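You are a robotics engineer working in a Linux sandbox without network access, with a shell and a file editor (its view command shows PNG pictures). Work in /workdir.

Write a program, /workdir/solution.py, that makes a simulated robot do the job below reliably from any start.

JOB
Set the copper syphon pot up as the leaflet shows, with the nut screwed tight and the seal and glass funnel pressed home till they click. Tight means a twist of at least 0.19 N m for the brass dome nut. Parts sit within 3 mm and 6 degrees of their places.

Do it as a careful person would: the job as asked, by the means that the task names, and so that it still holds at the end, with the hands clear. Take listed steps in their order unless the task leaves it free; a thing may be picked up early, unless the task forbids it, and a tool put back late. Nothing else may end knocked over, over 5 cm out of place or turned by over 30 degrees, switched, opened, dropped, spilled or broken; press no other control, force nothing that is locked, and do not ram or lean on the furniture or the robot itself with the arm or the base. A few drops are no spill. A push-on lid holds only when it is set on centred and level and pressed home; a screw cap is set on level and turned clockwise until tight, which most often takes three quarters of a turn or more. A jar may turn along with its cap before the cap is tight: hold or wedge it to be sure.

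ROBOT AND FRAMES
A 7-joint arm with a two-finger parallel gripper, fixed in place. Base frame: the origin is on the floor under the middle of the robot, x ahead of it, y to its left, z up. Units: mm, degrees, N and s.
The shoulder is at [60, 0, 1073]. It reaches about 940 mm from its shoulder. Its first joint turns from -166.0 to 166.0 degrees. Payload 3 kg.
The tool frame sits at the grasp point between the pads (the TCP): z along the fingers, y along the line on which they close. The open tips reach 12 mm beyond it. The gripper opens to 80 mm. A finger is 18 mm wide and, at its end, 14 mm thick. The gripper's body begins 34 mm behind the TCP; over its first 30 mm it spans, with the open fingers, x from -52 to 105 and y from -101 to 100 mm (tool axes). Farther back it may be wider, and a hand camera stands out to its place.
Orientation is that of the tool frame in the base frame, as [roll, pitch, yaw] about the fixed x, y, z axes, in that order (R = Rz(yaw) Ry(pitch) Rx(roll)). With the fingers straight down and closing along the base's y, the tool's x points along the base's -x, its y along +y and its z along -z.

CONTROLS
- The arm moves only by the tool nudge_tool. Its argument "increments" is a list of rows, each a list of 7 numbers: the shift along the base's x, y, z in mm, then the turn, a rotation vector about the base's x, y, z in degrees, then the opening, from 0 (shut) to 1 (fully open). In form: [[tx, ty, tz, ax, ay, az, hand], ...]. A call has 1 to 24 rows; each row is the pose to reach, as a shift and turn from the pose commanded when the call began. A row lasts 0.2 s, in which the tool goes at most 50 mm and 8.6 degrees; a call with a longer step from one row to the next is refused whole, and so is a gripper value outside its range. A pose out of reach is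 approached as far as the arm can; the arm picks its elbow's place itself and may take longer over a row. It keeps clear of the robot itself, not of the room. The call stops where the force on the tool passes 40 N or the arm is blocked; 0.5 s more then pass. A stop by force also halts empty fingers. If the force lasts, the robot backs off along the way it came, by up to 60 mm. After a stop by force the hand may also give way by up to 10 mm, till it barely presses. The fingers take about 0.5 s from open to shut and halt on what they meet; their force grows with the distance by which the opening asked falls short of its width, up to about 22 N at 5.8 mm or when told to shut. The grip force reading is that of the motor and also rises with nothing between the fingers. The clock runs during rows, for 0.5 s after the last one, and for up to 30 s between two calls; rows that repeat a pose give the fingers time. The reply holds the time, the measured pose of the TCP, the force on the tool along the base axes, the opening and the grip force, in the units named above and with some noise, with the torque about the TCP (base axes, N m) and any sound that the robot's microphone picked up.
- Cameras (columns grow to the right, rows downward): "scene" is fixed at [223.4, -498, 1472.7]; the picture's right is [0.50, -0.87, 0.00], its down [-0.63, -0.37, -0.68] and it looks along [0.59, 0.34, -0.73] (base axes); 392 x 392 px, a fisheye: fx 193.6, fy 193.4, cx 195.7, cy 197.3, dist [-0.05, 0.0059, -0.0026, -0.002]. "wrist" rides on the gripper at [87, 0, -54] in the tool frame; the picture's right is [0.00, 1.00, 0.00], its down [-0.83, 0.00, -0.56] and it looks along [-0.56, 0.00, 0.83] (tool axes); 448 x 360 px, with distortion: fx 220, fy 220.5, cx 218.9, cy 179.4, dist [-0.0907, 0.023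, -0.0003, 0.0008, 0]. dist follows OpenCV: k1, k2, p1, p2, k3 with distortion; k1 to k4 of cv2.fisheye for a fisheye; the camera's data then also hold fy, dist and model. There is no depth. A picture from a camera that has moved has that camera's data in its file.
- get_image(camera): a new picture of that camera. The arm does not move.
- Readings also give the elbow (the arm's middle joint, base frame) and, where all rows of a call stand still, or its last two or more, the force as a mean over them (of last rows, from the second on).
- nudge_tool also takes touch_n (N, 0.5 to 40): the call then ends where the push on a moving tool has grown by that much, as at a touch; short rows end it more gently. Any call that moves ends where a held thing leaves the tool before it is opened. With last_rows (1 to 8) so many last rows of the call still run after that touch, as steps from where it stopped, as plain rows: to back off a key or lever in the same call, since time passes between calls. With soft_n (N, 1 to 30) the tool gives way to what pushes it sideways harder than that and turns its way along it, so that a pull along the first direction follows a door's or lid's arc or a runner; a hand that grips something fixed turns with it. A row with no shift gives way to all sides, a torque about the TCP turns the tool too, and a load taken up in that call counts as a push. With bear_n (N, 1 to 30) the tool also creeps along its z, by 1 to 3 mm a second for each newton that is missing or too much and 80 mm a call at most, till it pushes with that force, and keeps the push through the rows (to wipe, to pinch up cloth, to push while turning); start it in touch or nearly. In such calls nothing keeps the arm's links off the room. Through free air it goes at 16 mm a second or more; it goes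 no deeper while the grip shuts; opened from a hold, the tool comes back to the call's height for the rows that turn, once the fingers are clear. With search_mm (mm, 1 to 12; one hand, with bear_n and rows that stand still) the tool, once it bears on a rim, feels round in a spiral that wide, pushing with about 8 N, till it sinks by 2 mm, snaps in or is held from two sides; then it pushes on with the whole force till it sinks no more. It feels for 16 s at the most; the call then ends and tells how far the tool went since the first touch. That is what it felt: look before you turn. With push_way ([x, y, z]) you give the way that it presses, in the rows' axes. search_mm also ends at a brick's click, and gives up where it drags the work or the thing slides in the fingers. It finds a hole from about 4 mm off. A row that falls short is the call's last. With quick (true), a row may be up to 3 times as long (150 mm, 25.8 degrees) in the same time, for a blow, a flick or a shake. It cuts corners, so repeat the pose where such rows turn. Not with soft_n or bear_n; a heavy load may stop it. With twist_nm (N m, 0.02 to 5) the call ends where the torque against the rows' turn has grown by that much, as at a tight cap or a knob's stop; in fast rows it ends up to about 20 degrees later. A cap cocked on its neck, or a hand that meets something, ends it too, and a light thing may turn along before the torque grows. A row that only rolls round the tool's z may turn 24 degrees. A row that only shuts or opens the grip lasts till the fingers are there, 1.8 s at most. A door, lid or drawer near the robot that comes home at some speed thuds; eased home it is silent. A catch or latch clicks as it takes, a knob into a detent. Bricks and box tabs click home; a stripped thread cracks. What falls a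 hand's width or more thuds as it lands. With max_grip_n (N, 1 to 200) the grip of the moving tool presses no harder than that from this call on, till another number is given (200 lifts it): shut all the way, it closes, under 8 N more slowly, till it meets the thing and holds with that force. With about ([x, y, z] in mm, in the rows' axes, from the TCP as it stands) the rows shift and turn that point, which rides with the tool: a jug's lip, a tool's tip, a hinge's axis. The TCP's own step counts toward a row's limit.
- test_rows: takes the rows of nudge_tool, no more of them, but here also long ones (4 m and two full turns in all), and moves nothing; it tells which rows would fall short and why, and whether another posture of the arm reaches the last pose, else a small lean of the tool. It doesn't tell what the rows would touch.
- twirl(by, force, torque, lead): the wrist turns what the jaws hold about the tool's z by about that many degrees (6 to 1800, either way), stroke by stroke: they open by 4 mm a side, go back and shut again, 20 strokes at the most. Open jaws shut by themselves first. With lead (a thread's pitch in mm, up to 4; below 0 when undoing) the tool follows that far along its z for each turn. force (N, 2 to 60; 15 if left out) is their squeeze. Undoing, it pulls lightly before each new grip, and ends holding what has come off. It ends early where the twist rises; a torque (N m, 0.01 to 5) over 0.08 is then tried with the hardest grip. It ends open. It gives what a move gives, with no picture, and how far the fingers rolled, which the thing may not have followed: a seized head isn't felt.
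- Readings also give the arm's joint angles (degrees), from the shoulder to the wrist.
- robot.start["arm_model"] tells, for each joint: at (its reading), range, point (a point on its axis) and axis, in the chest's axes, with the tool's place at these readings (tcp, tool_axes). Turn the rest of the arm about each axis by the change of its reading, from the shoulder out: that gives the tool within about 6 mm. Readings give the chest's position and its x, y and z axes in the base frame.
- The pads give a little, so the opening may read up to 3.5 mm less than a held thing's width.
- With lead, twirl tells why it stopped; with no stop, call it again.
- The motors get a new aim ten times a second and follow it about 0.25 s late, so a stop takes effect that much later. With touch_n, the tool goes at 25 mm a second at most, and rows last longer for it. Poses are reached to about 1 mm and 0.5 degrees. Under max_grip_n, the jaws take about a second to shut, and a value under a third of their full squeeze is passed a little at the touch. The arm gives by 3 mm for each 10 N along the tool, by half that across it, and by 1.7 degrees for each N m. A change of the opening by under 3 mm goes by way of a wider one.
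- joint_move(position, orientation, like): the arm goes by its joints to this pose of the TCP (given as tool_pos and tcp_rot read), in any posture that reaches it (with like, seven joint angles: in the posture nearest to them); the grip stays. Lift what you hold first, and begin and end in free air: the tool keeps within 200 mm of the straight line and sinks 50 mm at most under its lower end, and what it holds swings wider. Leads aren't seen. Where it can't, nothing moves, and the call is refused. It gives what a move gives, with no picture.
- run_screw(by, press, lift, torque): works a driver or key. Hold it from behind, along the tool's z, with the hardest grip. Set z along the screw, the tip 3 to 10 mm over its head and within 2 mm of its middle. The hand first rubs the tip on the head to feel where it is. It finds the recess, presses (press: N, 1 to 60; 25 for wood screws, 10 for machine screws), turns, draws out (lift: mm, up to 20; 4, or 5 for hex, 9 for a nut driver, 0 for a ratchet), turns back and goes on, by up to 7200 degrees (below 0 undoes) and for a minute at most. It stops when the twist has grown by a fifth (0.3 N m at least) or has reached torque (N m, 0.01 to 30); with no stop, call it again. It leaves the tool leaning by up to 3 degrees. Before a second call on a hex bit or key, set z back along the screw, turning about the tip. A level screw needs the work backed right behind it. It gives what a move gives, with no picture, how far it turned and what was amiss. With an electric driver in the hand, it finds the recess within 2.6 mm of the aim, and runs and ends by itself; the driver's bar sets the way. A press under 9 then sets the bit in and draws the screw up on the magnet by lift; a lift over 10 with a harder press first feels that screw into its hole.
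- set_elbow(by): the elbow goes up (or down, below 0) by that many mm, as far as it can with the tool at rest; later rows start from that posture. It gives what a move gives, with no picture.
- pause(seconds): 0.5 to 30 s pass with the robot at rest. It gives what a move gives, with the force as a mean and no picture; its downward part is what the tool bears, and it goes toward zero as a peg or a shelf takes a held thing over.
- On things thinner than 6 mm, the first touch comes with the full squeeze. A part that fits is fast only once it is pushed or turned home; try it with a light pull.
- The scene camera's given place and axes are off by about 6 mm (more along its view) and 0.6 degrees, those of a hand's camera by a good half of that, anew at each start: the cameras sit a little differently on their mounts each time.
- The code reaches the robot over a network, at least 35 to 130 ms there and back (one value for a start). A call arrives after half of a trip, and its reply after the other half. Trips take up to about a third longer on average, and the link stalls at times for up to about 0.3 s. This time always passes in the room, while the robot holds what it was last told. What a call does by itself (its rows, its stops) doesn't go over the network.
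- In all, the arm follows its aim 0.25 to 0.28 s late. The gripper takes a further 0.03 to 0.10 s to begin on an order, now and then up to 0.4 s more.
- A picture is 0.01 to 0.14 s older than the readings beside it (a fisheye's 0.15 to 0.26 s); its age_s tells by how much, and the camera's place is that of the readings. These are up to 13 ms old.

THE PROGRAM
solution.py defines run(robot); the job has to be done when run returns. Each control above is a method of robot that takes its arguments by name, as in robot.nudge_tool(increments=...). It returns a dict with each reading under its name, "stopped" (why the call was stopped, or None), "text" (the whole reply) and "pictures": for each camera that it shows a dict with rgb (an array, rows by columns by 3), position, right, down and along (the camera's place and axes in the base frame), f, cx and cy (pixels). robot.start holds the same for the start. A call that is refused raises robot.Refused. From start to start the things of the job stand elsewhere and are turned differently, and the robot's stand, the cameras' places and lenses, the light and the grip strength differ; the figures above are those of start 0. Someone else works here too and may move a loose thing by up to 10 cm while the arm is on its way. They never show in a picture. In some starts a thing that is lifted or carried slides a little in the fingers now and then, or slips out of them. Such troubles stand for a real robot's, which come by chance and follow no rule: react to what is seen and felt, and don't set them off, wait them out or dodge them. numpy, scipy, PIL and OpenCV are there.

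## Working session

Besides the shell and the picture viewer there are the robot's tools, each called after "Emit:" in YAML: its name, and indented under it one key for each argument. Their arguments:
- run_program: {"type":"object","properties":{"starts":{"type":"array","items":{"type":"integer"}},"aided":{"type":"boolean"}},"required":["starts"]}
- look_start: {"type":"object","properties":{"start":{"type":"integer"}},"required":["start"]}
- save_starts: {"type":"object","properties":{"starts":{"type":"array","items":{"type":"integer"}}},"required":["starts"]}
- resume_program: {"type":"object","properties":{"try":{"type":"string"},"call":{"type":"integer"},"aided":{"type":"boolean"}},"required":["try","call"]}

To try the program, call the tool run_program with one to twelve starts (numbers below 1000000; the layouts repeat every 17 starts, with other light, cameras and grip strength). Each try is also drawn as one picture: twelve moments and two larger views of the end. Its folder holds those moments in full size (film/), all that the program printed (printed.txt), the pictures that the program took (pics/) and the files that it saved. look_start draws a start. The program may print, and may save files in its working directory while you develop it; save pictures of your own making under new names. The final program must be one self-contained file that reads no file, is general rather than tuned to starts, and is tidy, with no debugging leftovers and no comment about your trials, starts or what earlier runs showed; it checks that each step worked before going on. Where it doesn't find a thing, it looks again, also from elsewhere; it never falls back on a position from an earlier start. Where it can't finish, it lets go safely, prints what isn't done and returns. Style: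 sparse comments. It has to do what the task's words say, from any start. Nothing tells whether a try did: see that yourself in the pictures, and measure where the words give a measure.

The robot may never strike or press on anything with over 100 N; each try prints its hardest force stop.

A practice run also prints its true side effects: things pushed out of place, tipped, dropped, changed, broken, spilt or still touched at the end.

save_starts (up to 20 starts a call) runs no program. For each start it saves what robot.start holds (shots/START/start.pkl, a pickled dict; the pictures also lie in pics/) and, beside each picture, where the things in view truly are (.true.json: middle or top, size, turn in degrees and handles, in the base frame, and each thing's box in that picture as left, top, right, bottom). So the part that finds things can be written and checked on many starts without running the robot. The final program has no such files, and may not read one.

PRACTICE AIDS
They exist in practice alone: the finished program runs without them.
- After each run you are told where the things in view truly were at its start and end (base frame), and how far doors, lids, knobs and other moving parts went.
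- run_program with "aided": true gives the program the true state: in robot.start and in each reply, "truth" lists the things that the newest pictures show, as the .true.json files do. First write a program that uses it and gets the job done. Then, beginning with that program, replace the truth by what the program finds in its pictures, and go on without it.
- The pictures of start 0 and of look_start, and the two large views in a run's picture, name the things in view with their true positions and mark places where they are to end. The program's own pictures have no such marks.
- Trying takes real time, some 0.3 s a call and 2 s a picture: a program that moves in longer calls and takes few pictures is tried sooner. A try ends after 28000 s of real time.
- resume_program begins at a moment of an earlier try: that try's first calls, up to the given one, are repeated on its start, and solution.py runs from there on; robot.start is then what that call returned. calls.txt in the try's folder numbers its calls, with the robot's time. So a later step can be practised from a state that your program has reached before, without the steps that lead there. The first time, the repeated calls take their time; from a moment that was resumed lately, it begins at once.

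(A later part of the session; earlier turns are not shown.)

Emit:
run_program:
  starts: [102,103,104,105,106,107,108,109,110,111,112,113]
  aided: true

```text
start 102: the program ran to its end; ended at 1082 s after 452 calls; force stops 0; side effects: none; picture: runs/045_start102/film.png
truly, at the start (base frame, mm): copper spirit burner middle [637.0, 396.0, 769.0], turned -35.0 degrees; steel snuffer middle [492.0, 338.0, 761.0], turned -68.0 degrees; steel windscreen middle [672.0, 263.0, 777.0], turned -36.0 degrees; copper fork arm middle [318.0, 610.0, 754.0], turned -32.0 degrees; collared glass globe middle [491.0, 700.0, 818.0], turned -25.0 degrees; white cloth filter middle [347.0, 750.0, 803.0], turned -25.0 degrees; copper syphon lid middle [757.0, 378.0, 764.0], turned -56.0 degrees; round handled stirrer middle [470.0, 763.0, 823.0], turned -25.0 degrees; brass dome nut middle [420.0, 578.0, 761.0], turned -54.0 degrees; red rubber seal middle [451.0, 400.0, 760.0], turned -37.0 degrees; small glass funnel middle [415.0, 771.0, 877.0], turned -25.0 degrees
truly, at the end (base frame, mm): copper spirit burner middle [548.0, 481.0, 782.0], turned 147.0 degrees; steel windscreen middle [548.0, 482.0, 814.0], turned 27.0 degrees; copper fork arm middle [523.0, 504.0, 944.0], turned -48.0 degrees; collared glass globe middle [545.0, 479.0, 905.0], turned -95.0 degrees; white cloth filter middle [544.0, 479.0, 1025.0], turned -48.0 degrees; copper syphon lid middle [545.0, 479.0, 1089.0], turned -45.0 degrees; round handled stirrer middle [608.0, 470.0, 838.0], turned 133.0 degrees; brass dome nut middle [494.0, 536.0, 960.0], turned 33.0 degrees; red rubber seal middle [545.0, 479.0, 960.0], turned -37.0 degrees; small glass funnel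 middle [545.0, 479.0, 977.0], turned -48.0 degrees; walnut syphon stand middle [534.0, 494.0, 854.0], turned -46.0 degrees
The syphon pot is set up.

start 103: the program ran to its end; ended at 1000 s after 442 calls; force stops 0; side effects: none; picture: runs/045_start103/film.png
truly, at the start (base frame, mm): copper spirit burner middle [621.0, 379.0, 769.0], turned -47.0 degrees; steel snuffer middle [462.0, 387.0, 761.0], turned -58.0 degrees; steel windscreen middle [675.0, 260.0, 777.0], turned -27.0 degrees; copper fork arm middle [306.0, 567.0, 754.0], turned -56.0 degrees; collared glass globe middle [443.0, 687.0, 818.0], turned -27.0 degrees; white cloth filter middle [300.0, 741.0, 803.0], turned -27.0 degrees; copper syphon lid middle [688.0, 444.0, 764.0], turned -44.0 degrees; round handled stirrer middle [423.0, 751.0, 823.0], turned -27.0 degrees; brass dome nut middle [424.0, 418.0, 761.0], turned -27.0 degrees; red rubber seal middle [504.0, 346.0, 760.0], turned -7.0 degrees; small glass funnel middle [368.0, 761.0, 877.0], turned -27.0 degrees; walnut syphon stand middle [535.0, 493.0, 854.0], turned -45.0 degrees
truly, at the end (base frame, mm): copper spirit burner middle [548.0, 480.0, 782.0], turned 88.0 degrees; steel windscreen middle [548.0, 480.0, 814.0], turned 36.0 degrees; copper fork arm middle [523.0, 503.0, 944.0], turned -46.0 degrees; collared glass globe middle [547.0, 480.0, 905.0], turned -71.0 degrees; white cloth filter middle [547.0, 479.0, 1025.0], turned -48.0 degrees; copper syphon lid middle [547.0, 480.0, 1089.0], turned -103.0 degrees; brass dome nut middle [494.0, 534.0, 960.0], turned -41.0 degrees; red rubber seal middle [547.0, 480.0, 960.0], turned 6.0 degrees; small glass funnel middle [547.0, 480.0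, 977.0], turned -46.0 degrees; walnut syphon stand middle [535.0, 493.0, 854.0], turned -45.0 degrees
The syphon pot is set up.

start 104: the program ran to its end; ended at 998 s after 432 calls; force stops 0; side effects: none; picture: runs/045_start104/film.png
truly, at the start (base frame, mm): copper spirit burner middle [621.0, 385.0, 769.0], turned -47.0 degrees; steel snuffer middle [508.0, 354.0, 761.0], turned -40.0 degrees; steel windscreen middle [648.0, 289.0, 777.0], turned -8.0 degrees; copper fork arm middle [334.0, 552.0, 754.0], turned -34.0 degrees; collared glass globe middle [436.0, 676.0, 818.0], turned -28.0 degrees; white cloth filter middle [294.0, 733.0, 803.0], turned -28.0 degrees; copper syphon lid middle [692.0, 439.0, 764.0], turned -54.0 degrees; round handled stirrer middle [418.0, 740.0, 823.0], turned -28.0 degrees; brass dome nut middle [407.0, 473.0, 761.0], turned -68.0 degrees; red rubber seal middle [567.0, 338.0, 760.0], turned -50.0 degrees; small glass funnel middle [363.0, 751.0, 877.0], turned -28.0 degrees; walnut syphon stand middle [535.0, 493.0, 854.0], turned -45.0 degrees
truly, at the end (base frame, mm): copper spirit burner middle [547.0, 480.0, 782.0], turned 135.0 degrees; steel windscreen middle [548.0, 480.0, 814.0], turned 55.0 degrees; copper fork arm middle [523.0, 503.0, 944.0], turned -48.0 degrees; collared glass globe middle [545.0, 478.0, 905.0], turned -71.0 degrees; white cloth filter middle [545.0, 478.0, 1025.0], turned -48.0 degrees; copper syphon lid middle [545.0, 479.0, 1089.0], turned -102.0 degrees; round handled stirrer middle [607.0, 470.0, 838.0], turned 134.0 degrees; brass dome nut middle [494.0, 535.0, 960.0], turned -109.0 degrees; red rubber seal middle [545.0, 478.0, 960.0], turned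 -62.0 degrees; small glass funnel middle [545.0, 478.0, 977.0], turned -48.0 degrees; walnut syphon stand middle [534.0, 493.0, 854.0], turned -46.0 degrees
The syphon pot is set up.

start 105: the program ran to its end; ended at 1017 s after 439 calls; force stops 0; side effects: none; picture: runs/045_start105/film.png
truly, at the start (base frame, mm): copper spirit burner middle [643.0, 399.0, 769.0], turned -59.0 degrees; white wick holder middle [361.0, 715.0, 775.0], turned -32.0 degrees; steel snuffer middle [453.0, 361.0, 761.0], turned -23.0 degrees; steel windscreen middle [628.0, 264.0, 777.0], turned -45.0 degrees; copper fork arm middle [362.0, 567.0, 754.0], turned -34.0 degrees; collared glass globe middle [435.0, 694.0, 818.0], turned -32.0 degrees; white cloth filter middle [298.0, 761.0, 803.0], turned -32.0 degrees; copper syphon lid middle [765.0, 347.0, 764.0], turned -41.0 degrees; round handled stirrer middle [422.0, 759.0, 823.0], turned -32.0 degrees; brass dome nut middle [453.0, 429.0, 761.0], turned -74.0 degrees; red rubber seal middle [516.0, 313.0, 760.0], turned -29.0 degrees; small glass funnel middle [368.0, 774.0, 877.0], turned -32.0 degrees; walnut syphon stand middle [535.0, 493.0, 854.0], turned -45.0 degrees; beech drying board middle [391.0, 736.0, 810.0], turned -32.0 degrees
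truly, at the end (base frame, mm): copper spirit burner middle [547.0, 480.0, 782.0], turned 124.0 degrees; steel windscreen middle [548.0, 480.0, 814.0], turned 17.0 degrees; copper fork arm middle [524.0, 504.0, 944.0], turned -47.0 degrees; collared glass globe middle [546.0, 480.0, 905.0], turned -67.0 degrees; white cloth filter middle [545.0, 479.0, 1025.0], turned -59.0 degrees; copper syphon lid middle [546.0, 480.0, 1089.0], turned -27.0 degrees; brass dome nut middle [494.0, 535.0, 960.0], turned -108.0 degrees; red rubber seal middle [546.0, 480.0, 960.0], turned -17.0 degrees; small glass funnel middle [546.0, 480.0, 977.0], turned -58.0 degrees; walnut syphon stand middle [535.0, 494.0, 854.0], turned -45.0 degrees
nut: it slipped out of the fingers
The syphon pot is set up.

start 106: the program ran to its end; ended at 913 s after 405 calls; force stops 0; side effects: none; picture: runs/045_start106/film.png
truly, at the start (base frame, mm): copper spirit burner middle [623.0, 389.0, 769.0], turned -45.0 degrees; white wick holder middle [398.0, 694.0, 775.0], turned -15.0 degrees; steel snuffer middle [423.0, 458.0, 761.0], turned -57.0 degrees; steel windscreen middle [632.0, 269.0, 777.0], turned -53.0 degrees; copper fork arm middle [338.0, 560.0, 754.0], turned -49.0 degrees; collared glass globe middle [475.0, 696.0, 818.0], turned -15.0 degrees; white cloth filter middle [324.0, 720.0, 803.0], turned -15.0 degrees; copper syphon lid middle [766.0, 356.0, 764.0], turned -55.0 degrees; round handled stirrer middle [443.0, 754.0, 823.0], turned -15.0 degrees; brass dome nut middle [454.0, 404.0, 761.0], turned -42.0 degrees; red rubber seal middle [516.0, 356.0, 760.0], turned -29.0 degrees; small glass funnel middle [387.0, 753.0, 877.0], turned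 -15.0 degrees; walnut syphon stand middle [535.0, 493.0, 854.0], turned -45.0 degrees; beech drying board middle [420.0, 723.0, 810.0], turned -15.0 degrees
truly, at the end (base frame, mm): copper spirit burner middle [547.0, 481.0, 782.0], turned 149.0 degrees; steel windscreen middle [547.0, 481.0, 814.0], turned 11.0 degrees; copper fork arm middle [523.0, 504.0, 944.0], turned -47.0 degrees; collared glass globe middle [546.0, 480.0, 905.0], turned -94.0 degrees; white cloth filter middle [546.0, 480.0, 1025.0], turned -34.0 degrees; copper syphon lid middle [547.0, 480.0, 1089.0], turned -41.0 degrees; brass dome nut middle [493.0, 535.0, 960.0], turned -60.0 degrees; red rubber seal middle [546.0, 480.0, 960.0], turned -14.0 degrees; small glass funnel middle [546.0, 480.0, 977.0], turned -34.0 degrees; walnut syphon stand middle [534.0, 493.0, 854.0], turned -45.0 degrees
The syphon pot is set up.

start 107: the program ran to its end; ended at 945 s after 406 calls; force stops 0; side effects: none; picture: runs/045_start107/film.png
truly, at the start (base frame, mm): copper spirit burner middle [642.0, 405.0, 769.0], turned -43.0 degrees; steel snuffer middle [518.0, 356.0, 761.0], turned -22.0 degrees; steel windscreen middle [655.0, 279.0, 777.0], turned -60.0 degrees; copper fork arm middle [300.0, 578.0, 754.0], turned -67.0 degrees; collared glass globe middle [451.0, 703.0, 818.0], turned -24.0 degrees; white cloth filter middle [305.0, 749.0, 803.0], turned -24.0 degrees; copper syphon lid middle [781.0, 361.0, 764.0], turned -26.0 degrees; round handled stirrer middle [428.0, 765.0, 823.0], turned -24.0 degrees; brass dome nut middle [403.0, 438.0, 761.0], turned -62.0 degrees; red rubber seal middle [473.0, 397.0, 760.0], turned -57.0 degrees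; small glass funnel middle [372.0, 772.0, 877.0], turned -24.0 degrees
truly, at the end (base frame, mm): copper spirit burner middle [548.0, 481.0, 782.0], turned 140.0 degrees; steel windscreen middle [548.0, 482.0, 814.0], turned 3.0 degrees; copper fork arm middle [524.0, 503.0, 944.0], turned -47.0 degrees; collared glass globe middle [547.0, 479.0, 905.0], turned -72.0 degrees; white cloth filter middle [547.0, 478.0, 1025.0], turned -47.0 degrees; copper syphon lid middle [546.0, 479.0, 1089.0], turned -14.0 degrees; brass dome nut middle [495.0, 535.0, 960.0], turned -105.0 degrees; red rubber seal middle [547.0, 479.0, 960.0], turned -68.0 degrees; small glass funnel middle [547.0, 479.0, 977.0], turned -47.0 degrees; walnut syphon stand middle [535.0, 493.0, 854.0], turned -46.0 degrees
truly, parts that move: dial turns from 0 (shut) to 355 (open) degrees: 0 at the start, 0 to 0 on the way, 0 at the end
The syphon pot is set up.

start 108: the program ran to its end; ended at 1030 s after 463 calls; force stops 0; side effects: none; picture: runs/045_start108/film.png
truly, at the start (base frame, mm): copper spirit burner middle [646.0, 405.0, 769.0], turned -23.0 degrees; white wick holder middle [343.0, 703.0, 775.0], turned -47.0 degrees; steel snuffer middle [477.0, 387.0, 761.0], turned -12.0 degrees; steel windscreen middle [734.0, 279.0, 777.0], turned -54.0 degrees; copper fork arm middle [340.0, 538.0, 754.0], turned -24.0 degrees; collared glass globe middle [409.0, 664.0, 818.0], turned -47.0 degrees; white cloth filter middle [294.0, 764.0, 803.0], turned -47.0 degrees; copper syphon lid middle [772.0, 365.0, 764.0], turned -42.0 degrees; round handled stirrer middle [413.0, 730.0, 823.0], turned -47.0 degrees; brass dome nut middle [423.0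, 421.0, 761.0], turned -56.0 degrees; red rubber seal middle [578.0, 317.0, 760.0], turned -60.0 degrees; small glass funnel middle [365.0, 759.0, 877.0], turned -47.0 degrees; walnut syphon stand middle [535.0, 493.0, 854.0], turned -45.0 degrees; beech drying board middle [377.0, 716.0, 810.0], turned -47.0 degrees
truly, at the end (base frame, mm): copper spirit burner middle [547.0, 482.0, 782.0], turned 42.0 degrees; steel windscreen middle [547.0, 483.0, 814.0], turned 10.0 degrees; copper fork arm middle [523.0, 505.0, 944.0], turned -46.0 degrees; collared glass globe middle [546.0, 480.0, 905.0], turned -65.0 degrees; white cloth filter middle [546.0, 480.0, 1025.0], turned -68.0 degrees; copper syphon lid middle [546.0, 479.0, 1089.0], turned -28.0 degrees; brass dome nut middle [493.0, 536.0, 960.0], turned -90.0 degrees; red rubber seal middle [546.0, 480.0, 960.0], turned -64.0 degrees; small glass funnel middle [546.0, 480.0, 977.0], turned -71.0 degrees; walnut syphon stand middle [534.0, 495.0, 854.0], turned -44.0 degrees
stirrer: it jams in the board
The syphon pot is set up.

start 109: the program ran to its end; ended at 939 s after 419 calls; force stops 0; side effects: none; picture: runs/045_start109/film.png
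truly, at the start (base frame, mm): copper spirit burner middle [646.0, 394.0, 769.0], turned -43.0 degrees; steel snuffer middle [441.0, 369.0, 761.0], turned -9.0 degrees; steel windscreen middle [658.0, 264.0, 777.0], turned -52.0 degrees; copper fork arm middle [332.0, 563.0, 754.0], turned -42.0 degrees; collared glass globe middle [416.0, 685.0, 818.0], turned -38.0 degrees; white cloth filter middle [286.0, 766.0, 803.0], turned -38.0 degrees; copper syphon lid middle [782.0, 377.0, 764.0], turned -41.0 degrees; round handled stirrer middle [409.0, 751.0, 823.0], turned -38.0 degrees; brass dome nut middle [389.0, 468.0, 761.0], turned -17.0 degrees; red rubber seal middle [592.0, 340.0, 760.0], turned -49.0 degrees; small glass funnel middle [357.0, 772.0, 877.0], turned -38.0 degrees; walnut syphon stand middle [535.0, 493.0, 854.0], turned -45.0 degrees
truly, at the end (base frame, mm): copper spirit burner middle [548.0, 481.0, 782.0], turned 43.0 degrees; steel snuffer middle [548.0, 482.0, 822.0], turned 42.0 degrees; steel windscreen middle [549.0, 482.0, 814.0], turned 11.0 degrees; copper fork arm middle [524.0, 503.0, 944.0], turned -47.0 degrees; collared glass globe middle [547.0, 480.0, 905.0], turned -70.0 degrees; white cloth filter middle [546.0, 480.0, 1025.0], turned -71.0 degrees; copper syphon lid middle [548.0, 480.0, 1089.0], turned -30.0 degrees; round handled stirrer middle [608.0, 470.0, 838.0], turned -44.0 degrees; brass dome nut middle [494.0, 534.0, 960.0], turned -53.0 degrees; red rubber seal middle [547.0, 480.0, 960.0], turned -59.0 degrees; small glass funnel middle [547.0, 480.0, 977.0], turned -59.0 degrees; walnut syphon stand middle [535.0, 493.0, 854.0], turned -45.0 degrees
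stirrer: it does not sit in its place
The syphon pot is set up.

start 110: the program ran to its end; ended at 994 s after 428 calls; force stops 0; side effects: none; picture: runs/045_start110/film.png
truly, at the start (base frame, mm): copper spirit burner middle [636.0, 381.0, 769.0], turned -43.0 degrees; white wick holder middle [406.0, 698.0, 775.0], turned -36.0 degrees; steel snuffer middle [430.0, 434.0, 761.0], turned -40.0 degrees; steel windscreen middle [690.0, 311.0, 777.0], turned -24.0 degrees; copper fork arm middle [351.0, 620.0, 754.0], turned -36.0 degrees; collared glass globe middle [479.0, 672.0, 818.0], turned -36.0 degrees; white cloth filter middle [347.0, 749.0, 803.0], turned -36.0 degrees; copper syphon lid middle [747.0, 387.0, 764.0], turned -45.0 degrees; round handled stirrer middle [470.0, 738.0, 823.0], turned -36.0 degrees; brass dome nut middle [410.0, 545.0, 761.0], turned -50.0 degrees; red rubber seal middle [483.0, 375.0, 760.0], turned -40.0 degrees; small glass funnel middle [417.0, 757.0, 877.0], turned -36.0 degrees
truly, at the end (base frame, mm): copper spirit burner middle [548.0, 481.0, 782.0], turned 127.0 degrees; steel windscreen middle [548.0, 481.0, 814.0], turned 39.0 degrees; copper fork arm middle [523.0, 504.0, 944.0], turned -47.0 degrees; collared glass globe middle [546.0, 480.0, 905.0], turned -121.0 degrees; white cloth filter middle [546.0, 480.0, 1025.0], turned -60.0 degrees; copper syphon lid middle [545.0, 479.0, 1089.0], turned -33.0 degrees; brass dome nut middle [494.0, 535.0, 960.0], turned -33.0 degrees; red rubber seal middle [546.0, 480.0, 960.0], turned -40.0 degrees; small glass funnel middle [546.0, 480.0, 977.0], turned -60.0 degrees; walnut syphon stand middle [535.0, 494.0, 854.0],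 turned -46.0 degrees
The syphon pot is set up.

start 111: the program ran to its end; ended at 914 s after 402 calls; force stops 0; side effects: none; picture: runs/045_start111/film.png
truly, at the start (base frame, mm): copper spirit burner middle [637.0, 380.0, 769.0], turned -49.0 degrees; white wick holder middle [407.0, 717.0, 775.0], turned -21.0 degrees; steel snuffer middle [484.0, 326.0, 761.0], turned -65.0 degrees; steel windscreen middle [697.0, 260.0, 777.0], turned -61.0 degrees; copper fork arm middle [339.0, 606.0, 754.0], turned -58.0 degrees; collared glass globe middle [484.0, 711.0, 818.0], turned -21.0 degrees; white cloth filter middle [336.0, 751.0, 803.0], turned -21.0 degrees; copper syphon lid middle [753.0, 369.0, 764.0], turned -43.0 degrees; round handled stirrer middle [458.0, 772.0, 823.0], turned -21.0 degrees; brass dome nut middle [473.0, 423.0, 761.0], turned -62.0 degrees; red rubber seal middle [583.0, 295.0, 760.0], turned -42.0 degrees; small glass funnel middle [402.0, 777.0, 877.0], turned -21.0 degrees
truly, at the end (base frame, mm): copper spirit burner middle [547.0, 481.0, 782.0], turned 36.0 degrees; steel windscreen middle [547.0, 482.0, 814.0], turned 1.0 degrees; copper fork arm middle [524.0, 504.0, 944.0], turned -47.0 degrees; collared glass globe middle [546.0, 480.0, 905.0], turned -71.0 degrees; white cloth filter middle [546.0, 480.0, 1025.0], turned -47.0 degrees; copper syphon lid middle [546.0, 480.0, 1089.0], turned -31.0 degrees; brass dome nut middle [494.0, 535.0, 960.0], turned -92.0 degrees; red rubber seal middle [546.0, 480.0, 960.0], turned -30.0 degrees; small glass funnel middle [546.0, 480.0, 977.0], turned -35.0 degrees; walnut syphon stand middle [535.0, 493.0, 854.0], turned -46.0 degrees
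The syphon pot is set up.

start 112: the program ran to its end; ended at 902 s after 398 calls; force stops 0; side effects: none; picture: runs/045_start112/film.png
truly, at the start (base frame, mm): copper spirit burner middle [644.0, 380.0, 769.0], turned -46.0 degrees; steel snuffer middle [497.0, 349.0, 761.0], turned -12.0 degrees; steel windscreen middle [696.0, 249.0, 777.0], turned -19.0 degrees; copper fork arm middle [304.0, 547.0, 754.0], turned -64.0 degrees; collared glass globe middle [422.0, 635.0, 818.0], turned -64.0 degrees; white cloth filter middle [340.0, 764.0, 803.0], turned -64.0 degrees; copper syphon lid middle [778.0, 340.0, 764.0], turned -41.0 degrees; round handled stirrer middle [444.0, 697.0, 823.0], turned -64.0 degrees; brass dome nut middle [433.0, 415.0, 761.0], turned -39.0 degrees; red rubber seal middle [547.0, 300.0, 760.0], turned -13.0 degrees; small glass funnel middle [406.0, 738.0, 877.0], turned -64.0 degrees; walnut syphon stand middle [535.0, 493.0, 854.0], turned -45.0 degrees
truly, at the end (base frame, mm): copper spirit burner middle [548.0, 481.0, 782.0], turned 40.0 degrees; steel windscreen middle [548.0, 482.0, 814.0], turned 44.0 degrees; copper fork arm middle [524.0, 504.0, 944.0], turned -47.0 degrees; collared glass globe middle [547.0, 479.0, 905.0], turned -108.0 degrees; white cloth filter middle [546.0, 479.0, 1025.0], turned -60.0 degrees; copper syphon lid middle [547.0, 479.0, 1089.0], turned -29.0 degrees; brass dome nut middle [495.0, 535.0, 960.0], turned -57.0 degrees; red rubber seal middle [547.0, 479.0, 960.0], turned -1.0 degrees; small glass funnel middle [547.0, 479.0, 977.0], turned -84.0 degrees; walnut syphon stand middle [535.0, 494.0, 854.0], turned -46.0 degrees
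The syphon pot is set up.

start 113: the program ran to its end; ended at 1125 s after 499 calls; force stops 0; side effects: none; picture: runs/045_start113/film.png
truly, at the start (base frame, mm): copper spirit burner middle [622.0, 384.0, 769.0], turned -39.0 degrees; white wick holder middle [364.0, 687.0, 775.0], turned -26.0 degrees; steel snuffer middle [499.0, 362.0, 761.0], turned -68.0 degrees; steel windscreen middle [677.0, 272.0, 777.0], turned -12.0 degrees; copper fork arm middle [343.0, 530.0, 754.0], turned -43.0 degrees; collared glass globe middle [440.0, 674.0, 818.0], turned -26.0 degrees; white cloth filter middle [297.0, 726.0, 803.0], turned -26.0 degrees; copper syphon lid middle [742.0, 389.0, 764.0], turned -52.0 degrees; round handled stirrer middle [420.0, 738.0, 823.0], turned -26.0 degrees; brass dome nut middle [444.0, 395.0, 761.0], turned -41.0 degrees; red rubber seal middle [590.0, 307.0, 760.0], turned -30.0 degrees; small glass funnel middle [364.0, 746.0, 877.0], turned -26.0 degrees; beech drying board middle [392.0, 711.0, 810.0], turned -26.0 degrees
truly, at the end (base frame, mm): steel windscreen middle [540.0, 483.0, 814.0], turned 54.0 degrees; copper fork arm middle [516.0, 506.0, 944.0], turned -45.0 degrees; collared glass globe middle [541.0, 481.0, 905.0], turned -61.0 degrees; white cloth filter middle [540.0, 481.0, 1025.0], turned -47.0 degrees; copper syphon lid middle [540.0, 482.0, 1089.0], turned -39.0 degrees; brass dome nut middle [486.0, 537.0, 960.0], turned -53.0 degrees; red rubber seal middle [541.0, 481.0, 960.0], turned -15.0 degrees; small glass funnel middle [541.0, 481.0, 977.0], turned -44.0 degrees; walnut syphon stand middle [528.0, 496.0, 854.0], turned -44.0 degrees
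fork arm: it does not sit in its place
globe: it slipped out of the fingers
funnel: it slipped out of the fingers
The syphon pot is set up.
```

```bash
cd /workdir && ls && ls runs | tail -15 && wc -l src/* && grep -c pop runs/045*/log.txt
```

```text
__pycache__
dev
pics
runs
shots
solution.py
src
start0
tmp
044_start6
044_start9
044_start93
045_start102
045_start103
045_start104
045_start105
045_start106
045_start107
045_start108
045_start109
045_start110
045_start111
045_start112
045_start113
  261 src/10_geometry.py
   59 src/20_parts.py
  185 src/30_vision.py
   54 src/35_calibration.py
  115 src/40_body.py
  114 src/50_arm.py
  136 src/60_bench.py
  232 src/65_scout.py
  171 src/70_job.py
  365 src/80_run.py
 1692 total
runs/045_start102/log.txt:0
runs/045_start103/log.txt:0
runs/045_start104/log.txt:0
runs/045_start105/log.txt:0
runs/045_start106/log.txt:0
runs/045_start107/log.txt:0
runs/045_start108/log.txt:0
runs/045_start109/log.txt:0
runs/045_start110/log.txt:0
runs/045_start111/log.txt:0
runs/045_start112/log.txt:0
runs/045_start113/log.txt:0
```

```bash
cd /workdir && cat src/80_run.py && cat dev/build.sh dev/log.py
```

```text
# ---------------------------------------------------------------- the job

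TIGHT, PITCH = 0.19, 1.25  # the nut: N m, and mm a turn
PRESSED = ("seal", "funnel")
PEGGED = ("filter", "stirrer")  # Drawn askew, they would lift the board.
GENTLY = (2, 0.7)  # N and mm a row: a hard touch on the funnel would lever it out of its seal
SHORT = 5  # mm; from there the funnel creeps home, as a knock would unseat the seal


class Job(Planner):
    def __init__(self, robot):
        super().__init__(robot)
        self.done, self.way_out = [], []
        self.grip = self.origin = self.lost_at = None

    def pick(self, step):
        arm, name = self.arm, step.name
        for _ in range(5):
            _, self.grip, stops = self.plan(step)
            if stops is None:
                raise Trouble("there is no room to take hold")
            arm.opening, before = self.grip.wide, self.places[name]
            self.travel(*stops)
            if not self.check(name, [arm.look()]):
                self.seek(name)
            elif apart(before, self.places[name])[0] < 4:
                break
        else:
            raise Trouble("it does not stay in its place")
        grip = self.grip
        ready, grasp, *away = self.pick_stops(step, grip, facing(stops[1]))
        arm.settle(ready)
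        self.way_out = [ready]
        if arm.feel(backed(grasp, 3), 4, 5):
            raise Trouble("the open hand met something")
        arm.settle(grasp)
        if grip.play:  # The first squeeze turns a flat part square to the pads.
            arm.grip(0)
            arm.grip(grip.wide)
        arm.grip(0)
        if abs(arm.width - grip.width + 0.7) > 3:
            raise Trouble("the fingers did not close on it")
        self.origin = self.as_gripped(step, grip, grasp)
        self.hold = inv(arm.tool) @ self.origin
        self.hold[1, 3] = (inv(grasp) @ self.origin)[1, 3]
        self.held, arm.holding = name, True
        del self.places[name]
        view = arm.look()
        self.hold = inv(view.tool) @ self.fit_level(name, view.tool @ self.hold, [view], 0.7, 1)[0]
        if name in PEGGED and arm.feel(raised(grasp, 20), 2, 3):
            arm.go(grasp)
            self.set_free(self.origin)
            self.way_out = [ready]
            raise Trouble("it jams in the board")
        self.way_out = []
        arm.go(*away, step=12)

    def set_down(self, step):
        arm = self.arm
        stops = self.plan_set_down(step, self.grip, self.origin, self.hold)[1]
        if stops is None:
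            raise Trouble("there is no room to stand it up")
        self.travel(*stops)
        arm.settle(raised(stops[1], 18), 1)
        self.way_out = stops[:1]
        arm.feel(raised(stops[1], -1), 2.5)
        self.let_go(arm.tool @ self.hold)
        if not self.inspect(step.name, self.places[step.name]):
            self.seek(step.name)

    def fetch(self, step):
        """Gets the part into the hand; if it has fallen over or is hemmed in, it is first stood up in the open."""
        for _ in range(5):
            if not self.held:
                self.pick(step)
            if self.grip in step.grips:
                return
            self.set_down(step)
        raise Trouble("it will not stand up")

    def measure_hold(self, view):
        """Follows a part that has slid or swung between the pads; the stirrer, seen edge-on, would mislead."""
        if self.held == "stirrer":
            return
        T = view.tool @ self.hold
        options = dict(R=turn(z=facing(view.tool)), pivot=apply(inv(self.hold), (0, 0, self.grip.back)))
        share = self.fit(self.held, T, [view], (0.1, 0.1, 0.1), (0.1, 0.1, 0.1), reaches=(1.5, 1.5), **options)[1]
        for shift, turns in (((0.05, 0.15, 3), (0, 0, 0)), ((0.3, 0.3, 3), (0.7, 4, 1))):
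            fits = [self.fit(self.held, raised(T, -slide), [view], shift, turns, reaches=(6, 4, 3, 2, 1.5), **options)
                    for slide in (0, 4, 8)]
            best, best_share = max(fits, key=lambda option: option[1])
            if best_share > max(1.13 * share + 0.02, 0.25):
                self.hold, share = inv(view.tool) @ best, best_share

    def carry_along(self, before):
        """The stand is loose on the table, and what is built on it goes along."""
        for name in self.done:
            self.places[name] = self.places["stand"] @ inv(before) @ self.places[name]

    def follow(self, name, view):
        """Measures a part of the pot anew, and tells how well it shows."""
        before = self.places[name]
        after, share = self.fit_level(name, before, [view], 1, 0.7, reaches=(5, 3, 2, 1.5))
        if share > SURE:
            self.places[name] = after
            if name == "stand":
                self.carry_along(before)
        return share

    def line_up(self, step, spin):
        view = self.arm.look()
        self.measure_hold(view)
        if max(self.follow(name, view) for name in dict.fromkeys(("stand", step.onto))) < 0.2:
            raise Trouble("the stand is not where it was")
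        return self.place_stops(step, self.hold, spin)[:-1]

    def shortfall(self, step):
        """How far the held part is above its seat."""
        return (self.arm.tool @ self.hold)[2, 3] - self.seat(step)[2, 3]

    def place(self, step):
        arm = self.arm
        stops = self.plan_place(step, self.grip, self.hold)[1]
        if stops is None:
            raise Trouble("there is no room to set it in")
        spin = heading((inv(self.seat(step)) @ stops[-2] @ self.hold)[:3, 0])
        self.travel(*stops)
        *above, home = self.line_up(step, spin)
        self.way_out = above[::-1]
        mouth = min(step.rise, step.entry + 7)
        if len(above) > 1 or step.rise - mouth > 15:
            arm.settle(above[0], 0.8)
            if arm.feel(above[-1], 4, 5) or arm.feel(raised(home, mouth), 3, 5):
                raise Trouble("it met something on the way in")
            home = self.line_up(step, spin)[-1]
        arm.settle(raised(home, mouth))
        arm.feel(raised(home, SHORT if step.name in PRESSED else -8), *(GENTLY if step.onto == "funnel" else (3, 2)))
        self.reach_depth(step)
        if step.name == "nut":
            self.screw(step)
        if step.name in PRESSED or step.onto == "funnel":
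            self.click_home(step)
        if step.name in ("globe", "seal"):
            self.centre()
        self.release(step)

    def reach_depth(self, step):
        arm, depth = self.arm, step.depth
        if self.shortfall(step) > depth - 1:
            self.measure_hold(arm.look())
        if step.onto == "funnel":
            above = raised(arm.tool, 3)
            for shift in ((-1.5, 0, 0), (1.5, 0, 0), (0, 1.5, 0), (0, -1.5, 0), (-3, 0, 0), (3, 0, 0)):
                if self.shortfall(step) > depth:
                    arm.go(raised(arm.tool, 3), step=2)
                    arm.settle(shifted(above, turn(z=facing(above)) @ shift))
                    arm.feel(raised(arm.tool, -self.shortfall(step) - 5), *GENTLY)
        else:
            stuck, end = self.shortfall(step), SHORT if step.name in PRESSED else -5
            if stuck > depth - 0.7:
                arm.bear(3)
            if depth < self.shortfall(step) < stuck - 5:
                arm.feel(raised(arm.tool, end - self.shortfall(step)), 3)
            if self.shortfall(step) > depth:
                arm.bear(6, search_mm=3)
            if self.shortfall(step) > depth:
                arm.feel(raised(arm.tool, end - self.shortfall(step)), 3)
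        if self.shortfall(step) > depth + step.slack:
            raise Trouble("it does not go in")

    def centre(self):
        """The globe has some play in the fork, and belongs over the hearth."""
        arm = self.arm
        arm.ease()
        miss = (self.places["stand"] @ pose((*HEARTH, 0)) - arm.tool @ self.hold)[:3, 3] * [1, 1, 0]
        arm.nudge([shifted(arm.tool, unit(miss) * min(0.55 * norm(miss), 1.8))] * 2)

    def click_home(self, step):
        """Presses till the seal and the funnel have clicked, giving way to what holds the part askew."""
        arm, wanted = self.arm, len({*PRESSED} & {*self.done, step.name})
        for force in (4, 4, 4, 5, 5, 5, 7, 7, 10, 13):
            if arm.clicks >= wanted:
                return
            if arm.feel(raised(arm.tool, -9), force, 0.4) and arm.clicks < wanted:
                arm.weigh()
                twist = np.array(arm.reply["moment"]) * [1, 1, 0]
                foot = (arm.tool @ self.hold)[:3, 3] + UP * {"seal": 11, "funnel": 98}.get(self.held, 0)
                move = np.r_[np.clip(arm.force[:2] / 3, -0.5, 0.5), 0, np.clip(8 * twist, -0.8, 0.8)]
                arm.nudge([raised(moved(arm.tool, move, foot), 1)] * 2)
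        if arm.clicks < wanted and arm.popped:
            self.let_go(self.seat(step))
            raise Failure("the seal has come loose")
        if arm.clicks < wanted:
            raise Trouble("it does not click home")

    def screw(self, step):
        arm = self.arm
        arm.bear(5)
        arm.roll(-np.clip(arm.chain.range[6, 1] - 20 - arm.joints[6], 0, 120), 8, bear_n=6)
        arm.ease()
        self.set_free(self.seat(step))
        self.tighten(step)

    def tighten(self, step):
        arm, seated, twist = self.arm, apply(self.seat(step), self.grip.point), 0
        for _ in range(4):
            arm.call("twirl", by=1000, force=20, torque=0.22, lead=PITCH)
            arm.opening = self.grip.wide
            if arm.stopped:
                break
            arm.settle(pose((*seated[:2], max(arm.tool[2, 3], seated[2] + 2)), arm.tool[:3, :3]))
        before = self.places["stand"]
        for _ in range(4):
            self.clasp(step)
            for _ in range(3):  # The jaws open in mid-turn: a hand that stops shut springs back and loosens the nut.
                if apart(before, self.places["stand"])[1] < 3:
                    arm.roll(-100, 5, opening=self.grip.wide)
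                    self.clasp(step)
            for _ in range(10):
                arm.roll(-3, 2)
                twist = max(twist, arm.reply["moment"][2])
                if twist > TIGHT + 0.015:
                    return
        if twist < 0.7 * TIGHT:
            raise Trouble("it does not get tight")
        if twist < TIGHT:
            print(f"nut: the pads slip on it at {twist:.2f} N m, so no more could be measured")

    def clasp(self, step):
        """Takes the nut dead centre; off centre, the hand would crank the stand round."""
        arm = self.arm
        if arm.opening < self.grip.wide:
            arm.grip(self.grip.wide)
        R = aim(facing(arm.tool) + arm.joints[6] + 30)
        arm.go(pose(apply(self.seat(step), self.grip.point), R))
        if self.follow("stand", arm.look()) < SURE:
            raise Trouble("the stand is not where it was")
        arm.settle(pose(apply(self.seat(step), self.grip.point), R), 0.7)
        arm.grip(0)
        if abs(arm.width - self.grip.width) > 3.5:
            raise Trouble("it is not on the post")
        if norm(arm.force[:2]) > 1.5:
            arm.nudge([shifted(arm.tool, arm.force * [0.4, 0.4, 0])] * 2)

    def set_free(self, place):
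        self.places[self.held], self.held, self.way_out, self.arm.holding = place, None, [], False

    def let_go(self, place):
        arm = self.arm
        arm.ease()
        if self.held:
            self.set_free(place)
        arm.grip(min(80, self.grip.width + 8))
        arm.go(backed(arm.tool, 55), step=15)

    def sits(self, step, views):
        resting = self.seat(step) @ step.droop
        place = self.settle_on(step.name, [resting], views, 1.5)
        good = place is not None and apart(place, resting)[0] < 3 and apart(place, resting)[1] < 6
        self.places[step.name] = place if good else resting
        return good

    def release(self, step):
        self.let_go(self.seat(step) @ step.droop)
        view = self.arm.look()
        self.follow("stand", view)
        if step.name == "nut":  # It has pulled the fork arm level, and turned it within its play.
            fits = [self.fit("fork arm", self.places["stand"] @ pose((*POST, 190), turn(z=spin)), [view],
                             (0.3, 0.3, 0), (0, 0, 2), pivot=np.zeros(3)) for spin in (-2.5, 0, 2.5)]
            self.places["fork arm"] = max(fits, key=lambda fit: fit[1])[0]
        if not self.sits(step, [view]) and step.name not in ("nut", *PRESSED):
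            self.lost_at = self.seat(step)
            raise Trouble("it does not sit in its place")

    def put_back(self, step):
        arm, home = self.arm, self.origin @ inv(self.hold)
        lifted = raised(home, step.lift)
        self.travel(*[backed(lifted, 70)] * self.grip.level, lifted, home, backed(home, 55))
        arm.go(lifted, step=12)
        arm.settle(lifted)
        arm.feel(raised(home, -8), 3)
        self.let_go(self.origin)

    def back_out(self):
        arm, way = self.arm, self.way_out
        if self.held and not arm.holding:
            self.lost_at = arm.tool @ self.hold
            self.set_free(self.origin)
        if self.grip and not self.held:
            arm.grip(max(arm.opening, self.grip.wide))
        self.way_out = []
        if way:
            arm.go(*way, step=12)

    def regroup(self, step, afresh):
        """Gets clear and looks again; tells whether the part turns out to be in its place."""
        name = step.name
        self.back_out()
        if self.held and afresh:
            self.put_back(step)
        before = self.places["stand"]
        self.seek("stand")
        self.carry_along(before)
        if self.held:
            return False
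        seat, last = self.seat(step), self.places[name] if self.lost_at is None else self.lost_at
        if norm((last - seat)[:2, 3]) < 30:
            views = self.seek(name, seat[:3, 3], [seat @ step.droop, raised(seat, 7)])
        else:
            views = self.seek(name, last[:3, 3])
        self.lost_at = None
        if apart(self.places[name], seat)[0] > 12:
            return False
        if name == "nut":
            self.places[name] = seat
            *stops, _ = self.pick_stops(step, self.grip, heading(seat[:2, 3]))
            self.travel(*stops)
            self.arm.go(raised(stops[1], 5), step=12)
            self.tighten(step)
            self.release(step)
            return True
        if name in PRESSED:
            return self.arm.clicks > PRESSED.index(name)
        return self.places[name][2, 3] < seat[2, 3] + 5 and self.sits(step, views)

    def do(self, step):
        for attempt in range(6):
            try:
                if not (attempt and self.regroup(step, afresh=attempt == 3)):
                    self.fetch(step)
                    self.place(step)
                self.done.append(step.name)
                return
            except (Trouble, Slipped) as trouble:
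                print(f"{step.name}: {trouble}")
        raise Failure(f"the {step.name} would not go in its place")

    def withdraw(self):
        """Leaves nothing in the hand, and the hand clear of the work."""
        arm = self.arm
        self.back_out()
        if self.held:
            self.put_back(STEPS[len(self.done)])
        for T in self.bench.perches(arm.tool, arm.joints, self.load()):
            way = self.bench.route(arm.tool, arm.joints, [T], self.load())
            if way:
                return arm.go(*way)


def run(robot):
    job = Job(robot)
    try:
        job.survey()
        for step in STEPS:
            job.do(step)
        print("The syphon pot is set up.")
    except Failure as failure:
        print(f"Stopped: {failure}. Not done: {', '.join(step.name for step in STEPS[len(job.done):])}.")
    for _ in range(3):
        try:
            return job.withdraw()
        except Failure as failure:
            print(f"Withdrawing: {failure}")
#!/bin/bash
cd /workdir; cat src/[1-8]*.py $@ > solution.py; python3 -c "import solution" && wc -l solution.py


# ---- dev logging
import pickle, os, time, traceback
SHOTS, CALLS, TRUTH, LABEL, LOG, FRESH = [], [], {}, [''], [], []
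KEY = {'holder': 'wick holder', 'arm': 'fork arm'}
def short(n): n = n.split()[-1]; return KEY.get(n, n)
def L(*a): LOG.append(f'[{len(CALLS)}] ' + ' '.join(str(np.round(x, 1).tolist()) if isinstance(x, np.ndarray) else f'{x:.2f}' if isinstance(x, float) else str(x) for x in a))
class Spy:
    def __init__(s, robot):
        s._r = robot; s.start = robot.start; s.Refused = robot.Refused; s.last = robot.start; s._truth(robot.start)
    def _truth(s, r):
        if r.get('truth') is not None: FRESH[:] = [short(t['name']) for t in r['truth']]
        for t in r.get('truth') or []: TRUTH[short(t['name'])] = t
    def __getattr__(s, n):
        f = getattr(s._r, n)
        def g(**kw):
            r = f(**kw); s._truth(r)
            if n == 'get_image':
                SHOTS.append(dict(name=LABEL[0], pic=r['pictures'][kw['camera']], p=np.array(s.last['tool_pos']), R=Rotation.from_euler('xyz', s.last['tcp_rot'], degrees=True).as_matrix(), width=s.last['width'], truth=dict(TRUTH), fresh=[t['name'] for t in r.get('truth') or []], call=len(CALLS),
                                  mount=JOB[0].arm.mount, places=dict(JOB[0].places), held=JOB[0].held, hold=JOB[0].hold))
                L('  shot', len(SHOTS) - 1)
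            elif 'tool_pos' in r: s.last = r
            CALLS.append((n, LABEL[0], kw, {k: v for k, v in r.items() if k not in ('pictures', 'truth')}))
            opts = {k: v for k, v in kw.items() if k not in ('increments', 'push_way', 'camera', 'seconds')}
            if r.get('stopped') or r.get('heard') or 'bear_n' in kw or n in ('twirl', 'joint_move'):
                L('  ', n, opts if n != 'joint_move' else '', r['tool_pos'], 'F', r.get('mean force', r['wrist_force']), 'w', r['width'], (r.get('stopped') or '')[:70], r.get('heard') or '', r.get('fingers rolled', ''))
            return r
        return g
JOB = []
def err(name, T):
    if name not in FRESH or T is None: return 'no truth'
    t = TRUTH[name]; d = apply(T, SHAPES[name].middle) - t['centre']
    return f"err {d.round(1).tolist()} tilt {tilt(T):.1f}/{t['tilt']}" + ('' if SHAPES[name].round else f" yaw {heading(T[:3, 0]):.1f}/{t['yaw']}")
def hook(cls, name, after=None, before=None):
    f = getattr(cls, name)
    def g(s, *a, **k):
        if before: before(s, *a, **k)
        r = f(s, *a, **k)
        if after: after(s, r, *a, **k)
        return r
    setattr(cls, name, g)
QS = []
LAST = ['']
_print = print
def print(*a): LAST[0] = str(a[0]); _print(*a)
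def qs(): r = ' '.join(f'{q:.2f}' for q in QS[-8:]); QS.clear(); return 'q ' + r
def lab(x):
    def f(s, step, *a, **k): LABEL[0] = step.name + ' ' + x; L('==', LABEL[0], LAST[0] if x == 'REGROUP' else '', 't', s.arm.reply['time_s'])
    return f
hook(Scout, 'fit', lambda s, r, *a, **k: QS.append(r[1]))
hook(Scout, 'settle_on', lambda s, r, name, *a: L('see', name, err(name, r) if r is not None else 'NONE', qs()))
hook(Scout, 'seek', before=lambda s, n, *g: L('SEEK', n))
def fits(n, r): return '; '.join(f"{q:.2f} t{tilt(T):.0f} h{heading(T[:3, 2]):.0f} " + str((apply(T, SHAPES[n].middle) - TRUTH[n]['centre'] if n in TRUTH else T[:3, 3]).round().astype(int).tolist()).replace(' ', '') for q, T in r[:5])
hook(Scout, 'sightings', lambda s, r, n, v, a, reach, *x, **k: reach > 30 and (L('sight', n, TRUTH.get(n, {}).get('tilt'), fits(n, r)), qs()))
hook(Scout, 'judge', lambda s, r, n, *a: (L('judge', n, TRUTH.get(n, {}).get('tilt'), fits(n, r)), qs()))
hook(Job, 'set_down', before=lab('set_down'))
hook(Scout, 'survey', lambda s, r: L('table', s.bench.table, err('stand', s.places['stand'])))
hook(Job, 'pick', lambda s, r, st: L('picked', s.arm.width, 'lean', s.grip.lean, 'yaw', facing(s.arm.tool), qs()), lab('pick'))
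hook(Job, 'place', before=lab('place'))
hook(Job, 'regroup', before=lab('REGROUP'))
hook(Job, 'measure_hold', lambda s, r, v: L('hold', err(s.held, v.tool @ s.hold), s.hold[:3, 3], qs()))
hook(Job, 'follow', lambda s, r, n, v: L('follow', n, err(n, s.places[n]), qs()))
hook(Arm, 'roll', lambda s, r, d, *a, **k: L('roll', float(d), 'moment', s.reply['moment'][2], 'grip', s.reply['grip_force'], 'q7', s.joints[6], s.tool[:3, 3]))
hook(Job, 'reach_depth', lambda s, r, st: L('depth after', s.shortfall(st)), lambda s, st: L('depth', s.shortfall(st), 'off', ((s.arm.tool @ s.hold) - s.seat(st))[:2, 3]))
hook(Job, 'release', lambda s, r, st: L('placed', err(st.name, s.places[st.name]), 'off seat', (s.places[st.name] - s.seat(st))[:3, 3], qs(), *([err('fork arm', s.places['fork arm']), 'nutyaw', TRUTH.get('nut', {}).get('yaw')] if st.name == 'nut' else [])), lambda s, st: L('release', s.shortfall(st)))
hook(Job, 'clasp', lambda s, r, st: L('clasp', s.arm.tool[:3, 3], s.arm.force, 'nutyaw', TRUTH.get('nut', {}).get('yaw'), TRUTH.get('stand', {}).get('yaw')))
hook(Job, 'tighten', before=lambda s, st: L('nut yaw before', TRUTH.get('nut', {}).get('yaw')))
hook(Job, '__init__', lambda s, r, robot: JOB.append(s))
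_run = run
def run(robot):
    t = time.time()
    try: _run(Spy(robot))
    except Exception: L(traceback.format_exc()); print(traceback.format_exc()[-600:])
    finally:
        L('real', time.time() - t, 'cpu', time.process_time())
        open('log.txt', 'w').write('\n'.join(LOG) + '\n')
        for x in SHOTS: x['pic'] = dict(x['pic'], rgb=cv2.imencode('.webp', np.asarray(x['pic']['rgb']), [cv2.IMWRITE_WEBP_QUALITY, 101])[1])
        pickle.dump(SHOTS, open('shots.pkl', 'wb')); pickle.dump(CALLS, open('calls.pkl', 'wb'))
```

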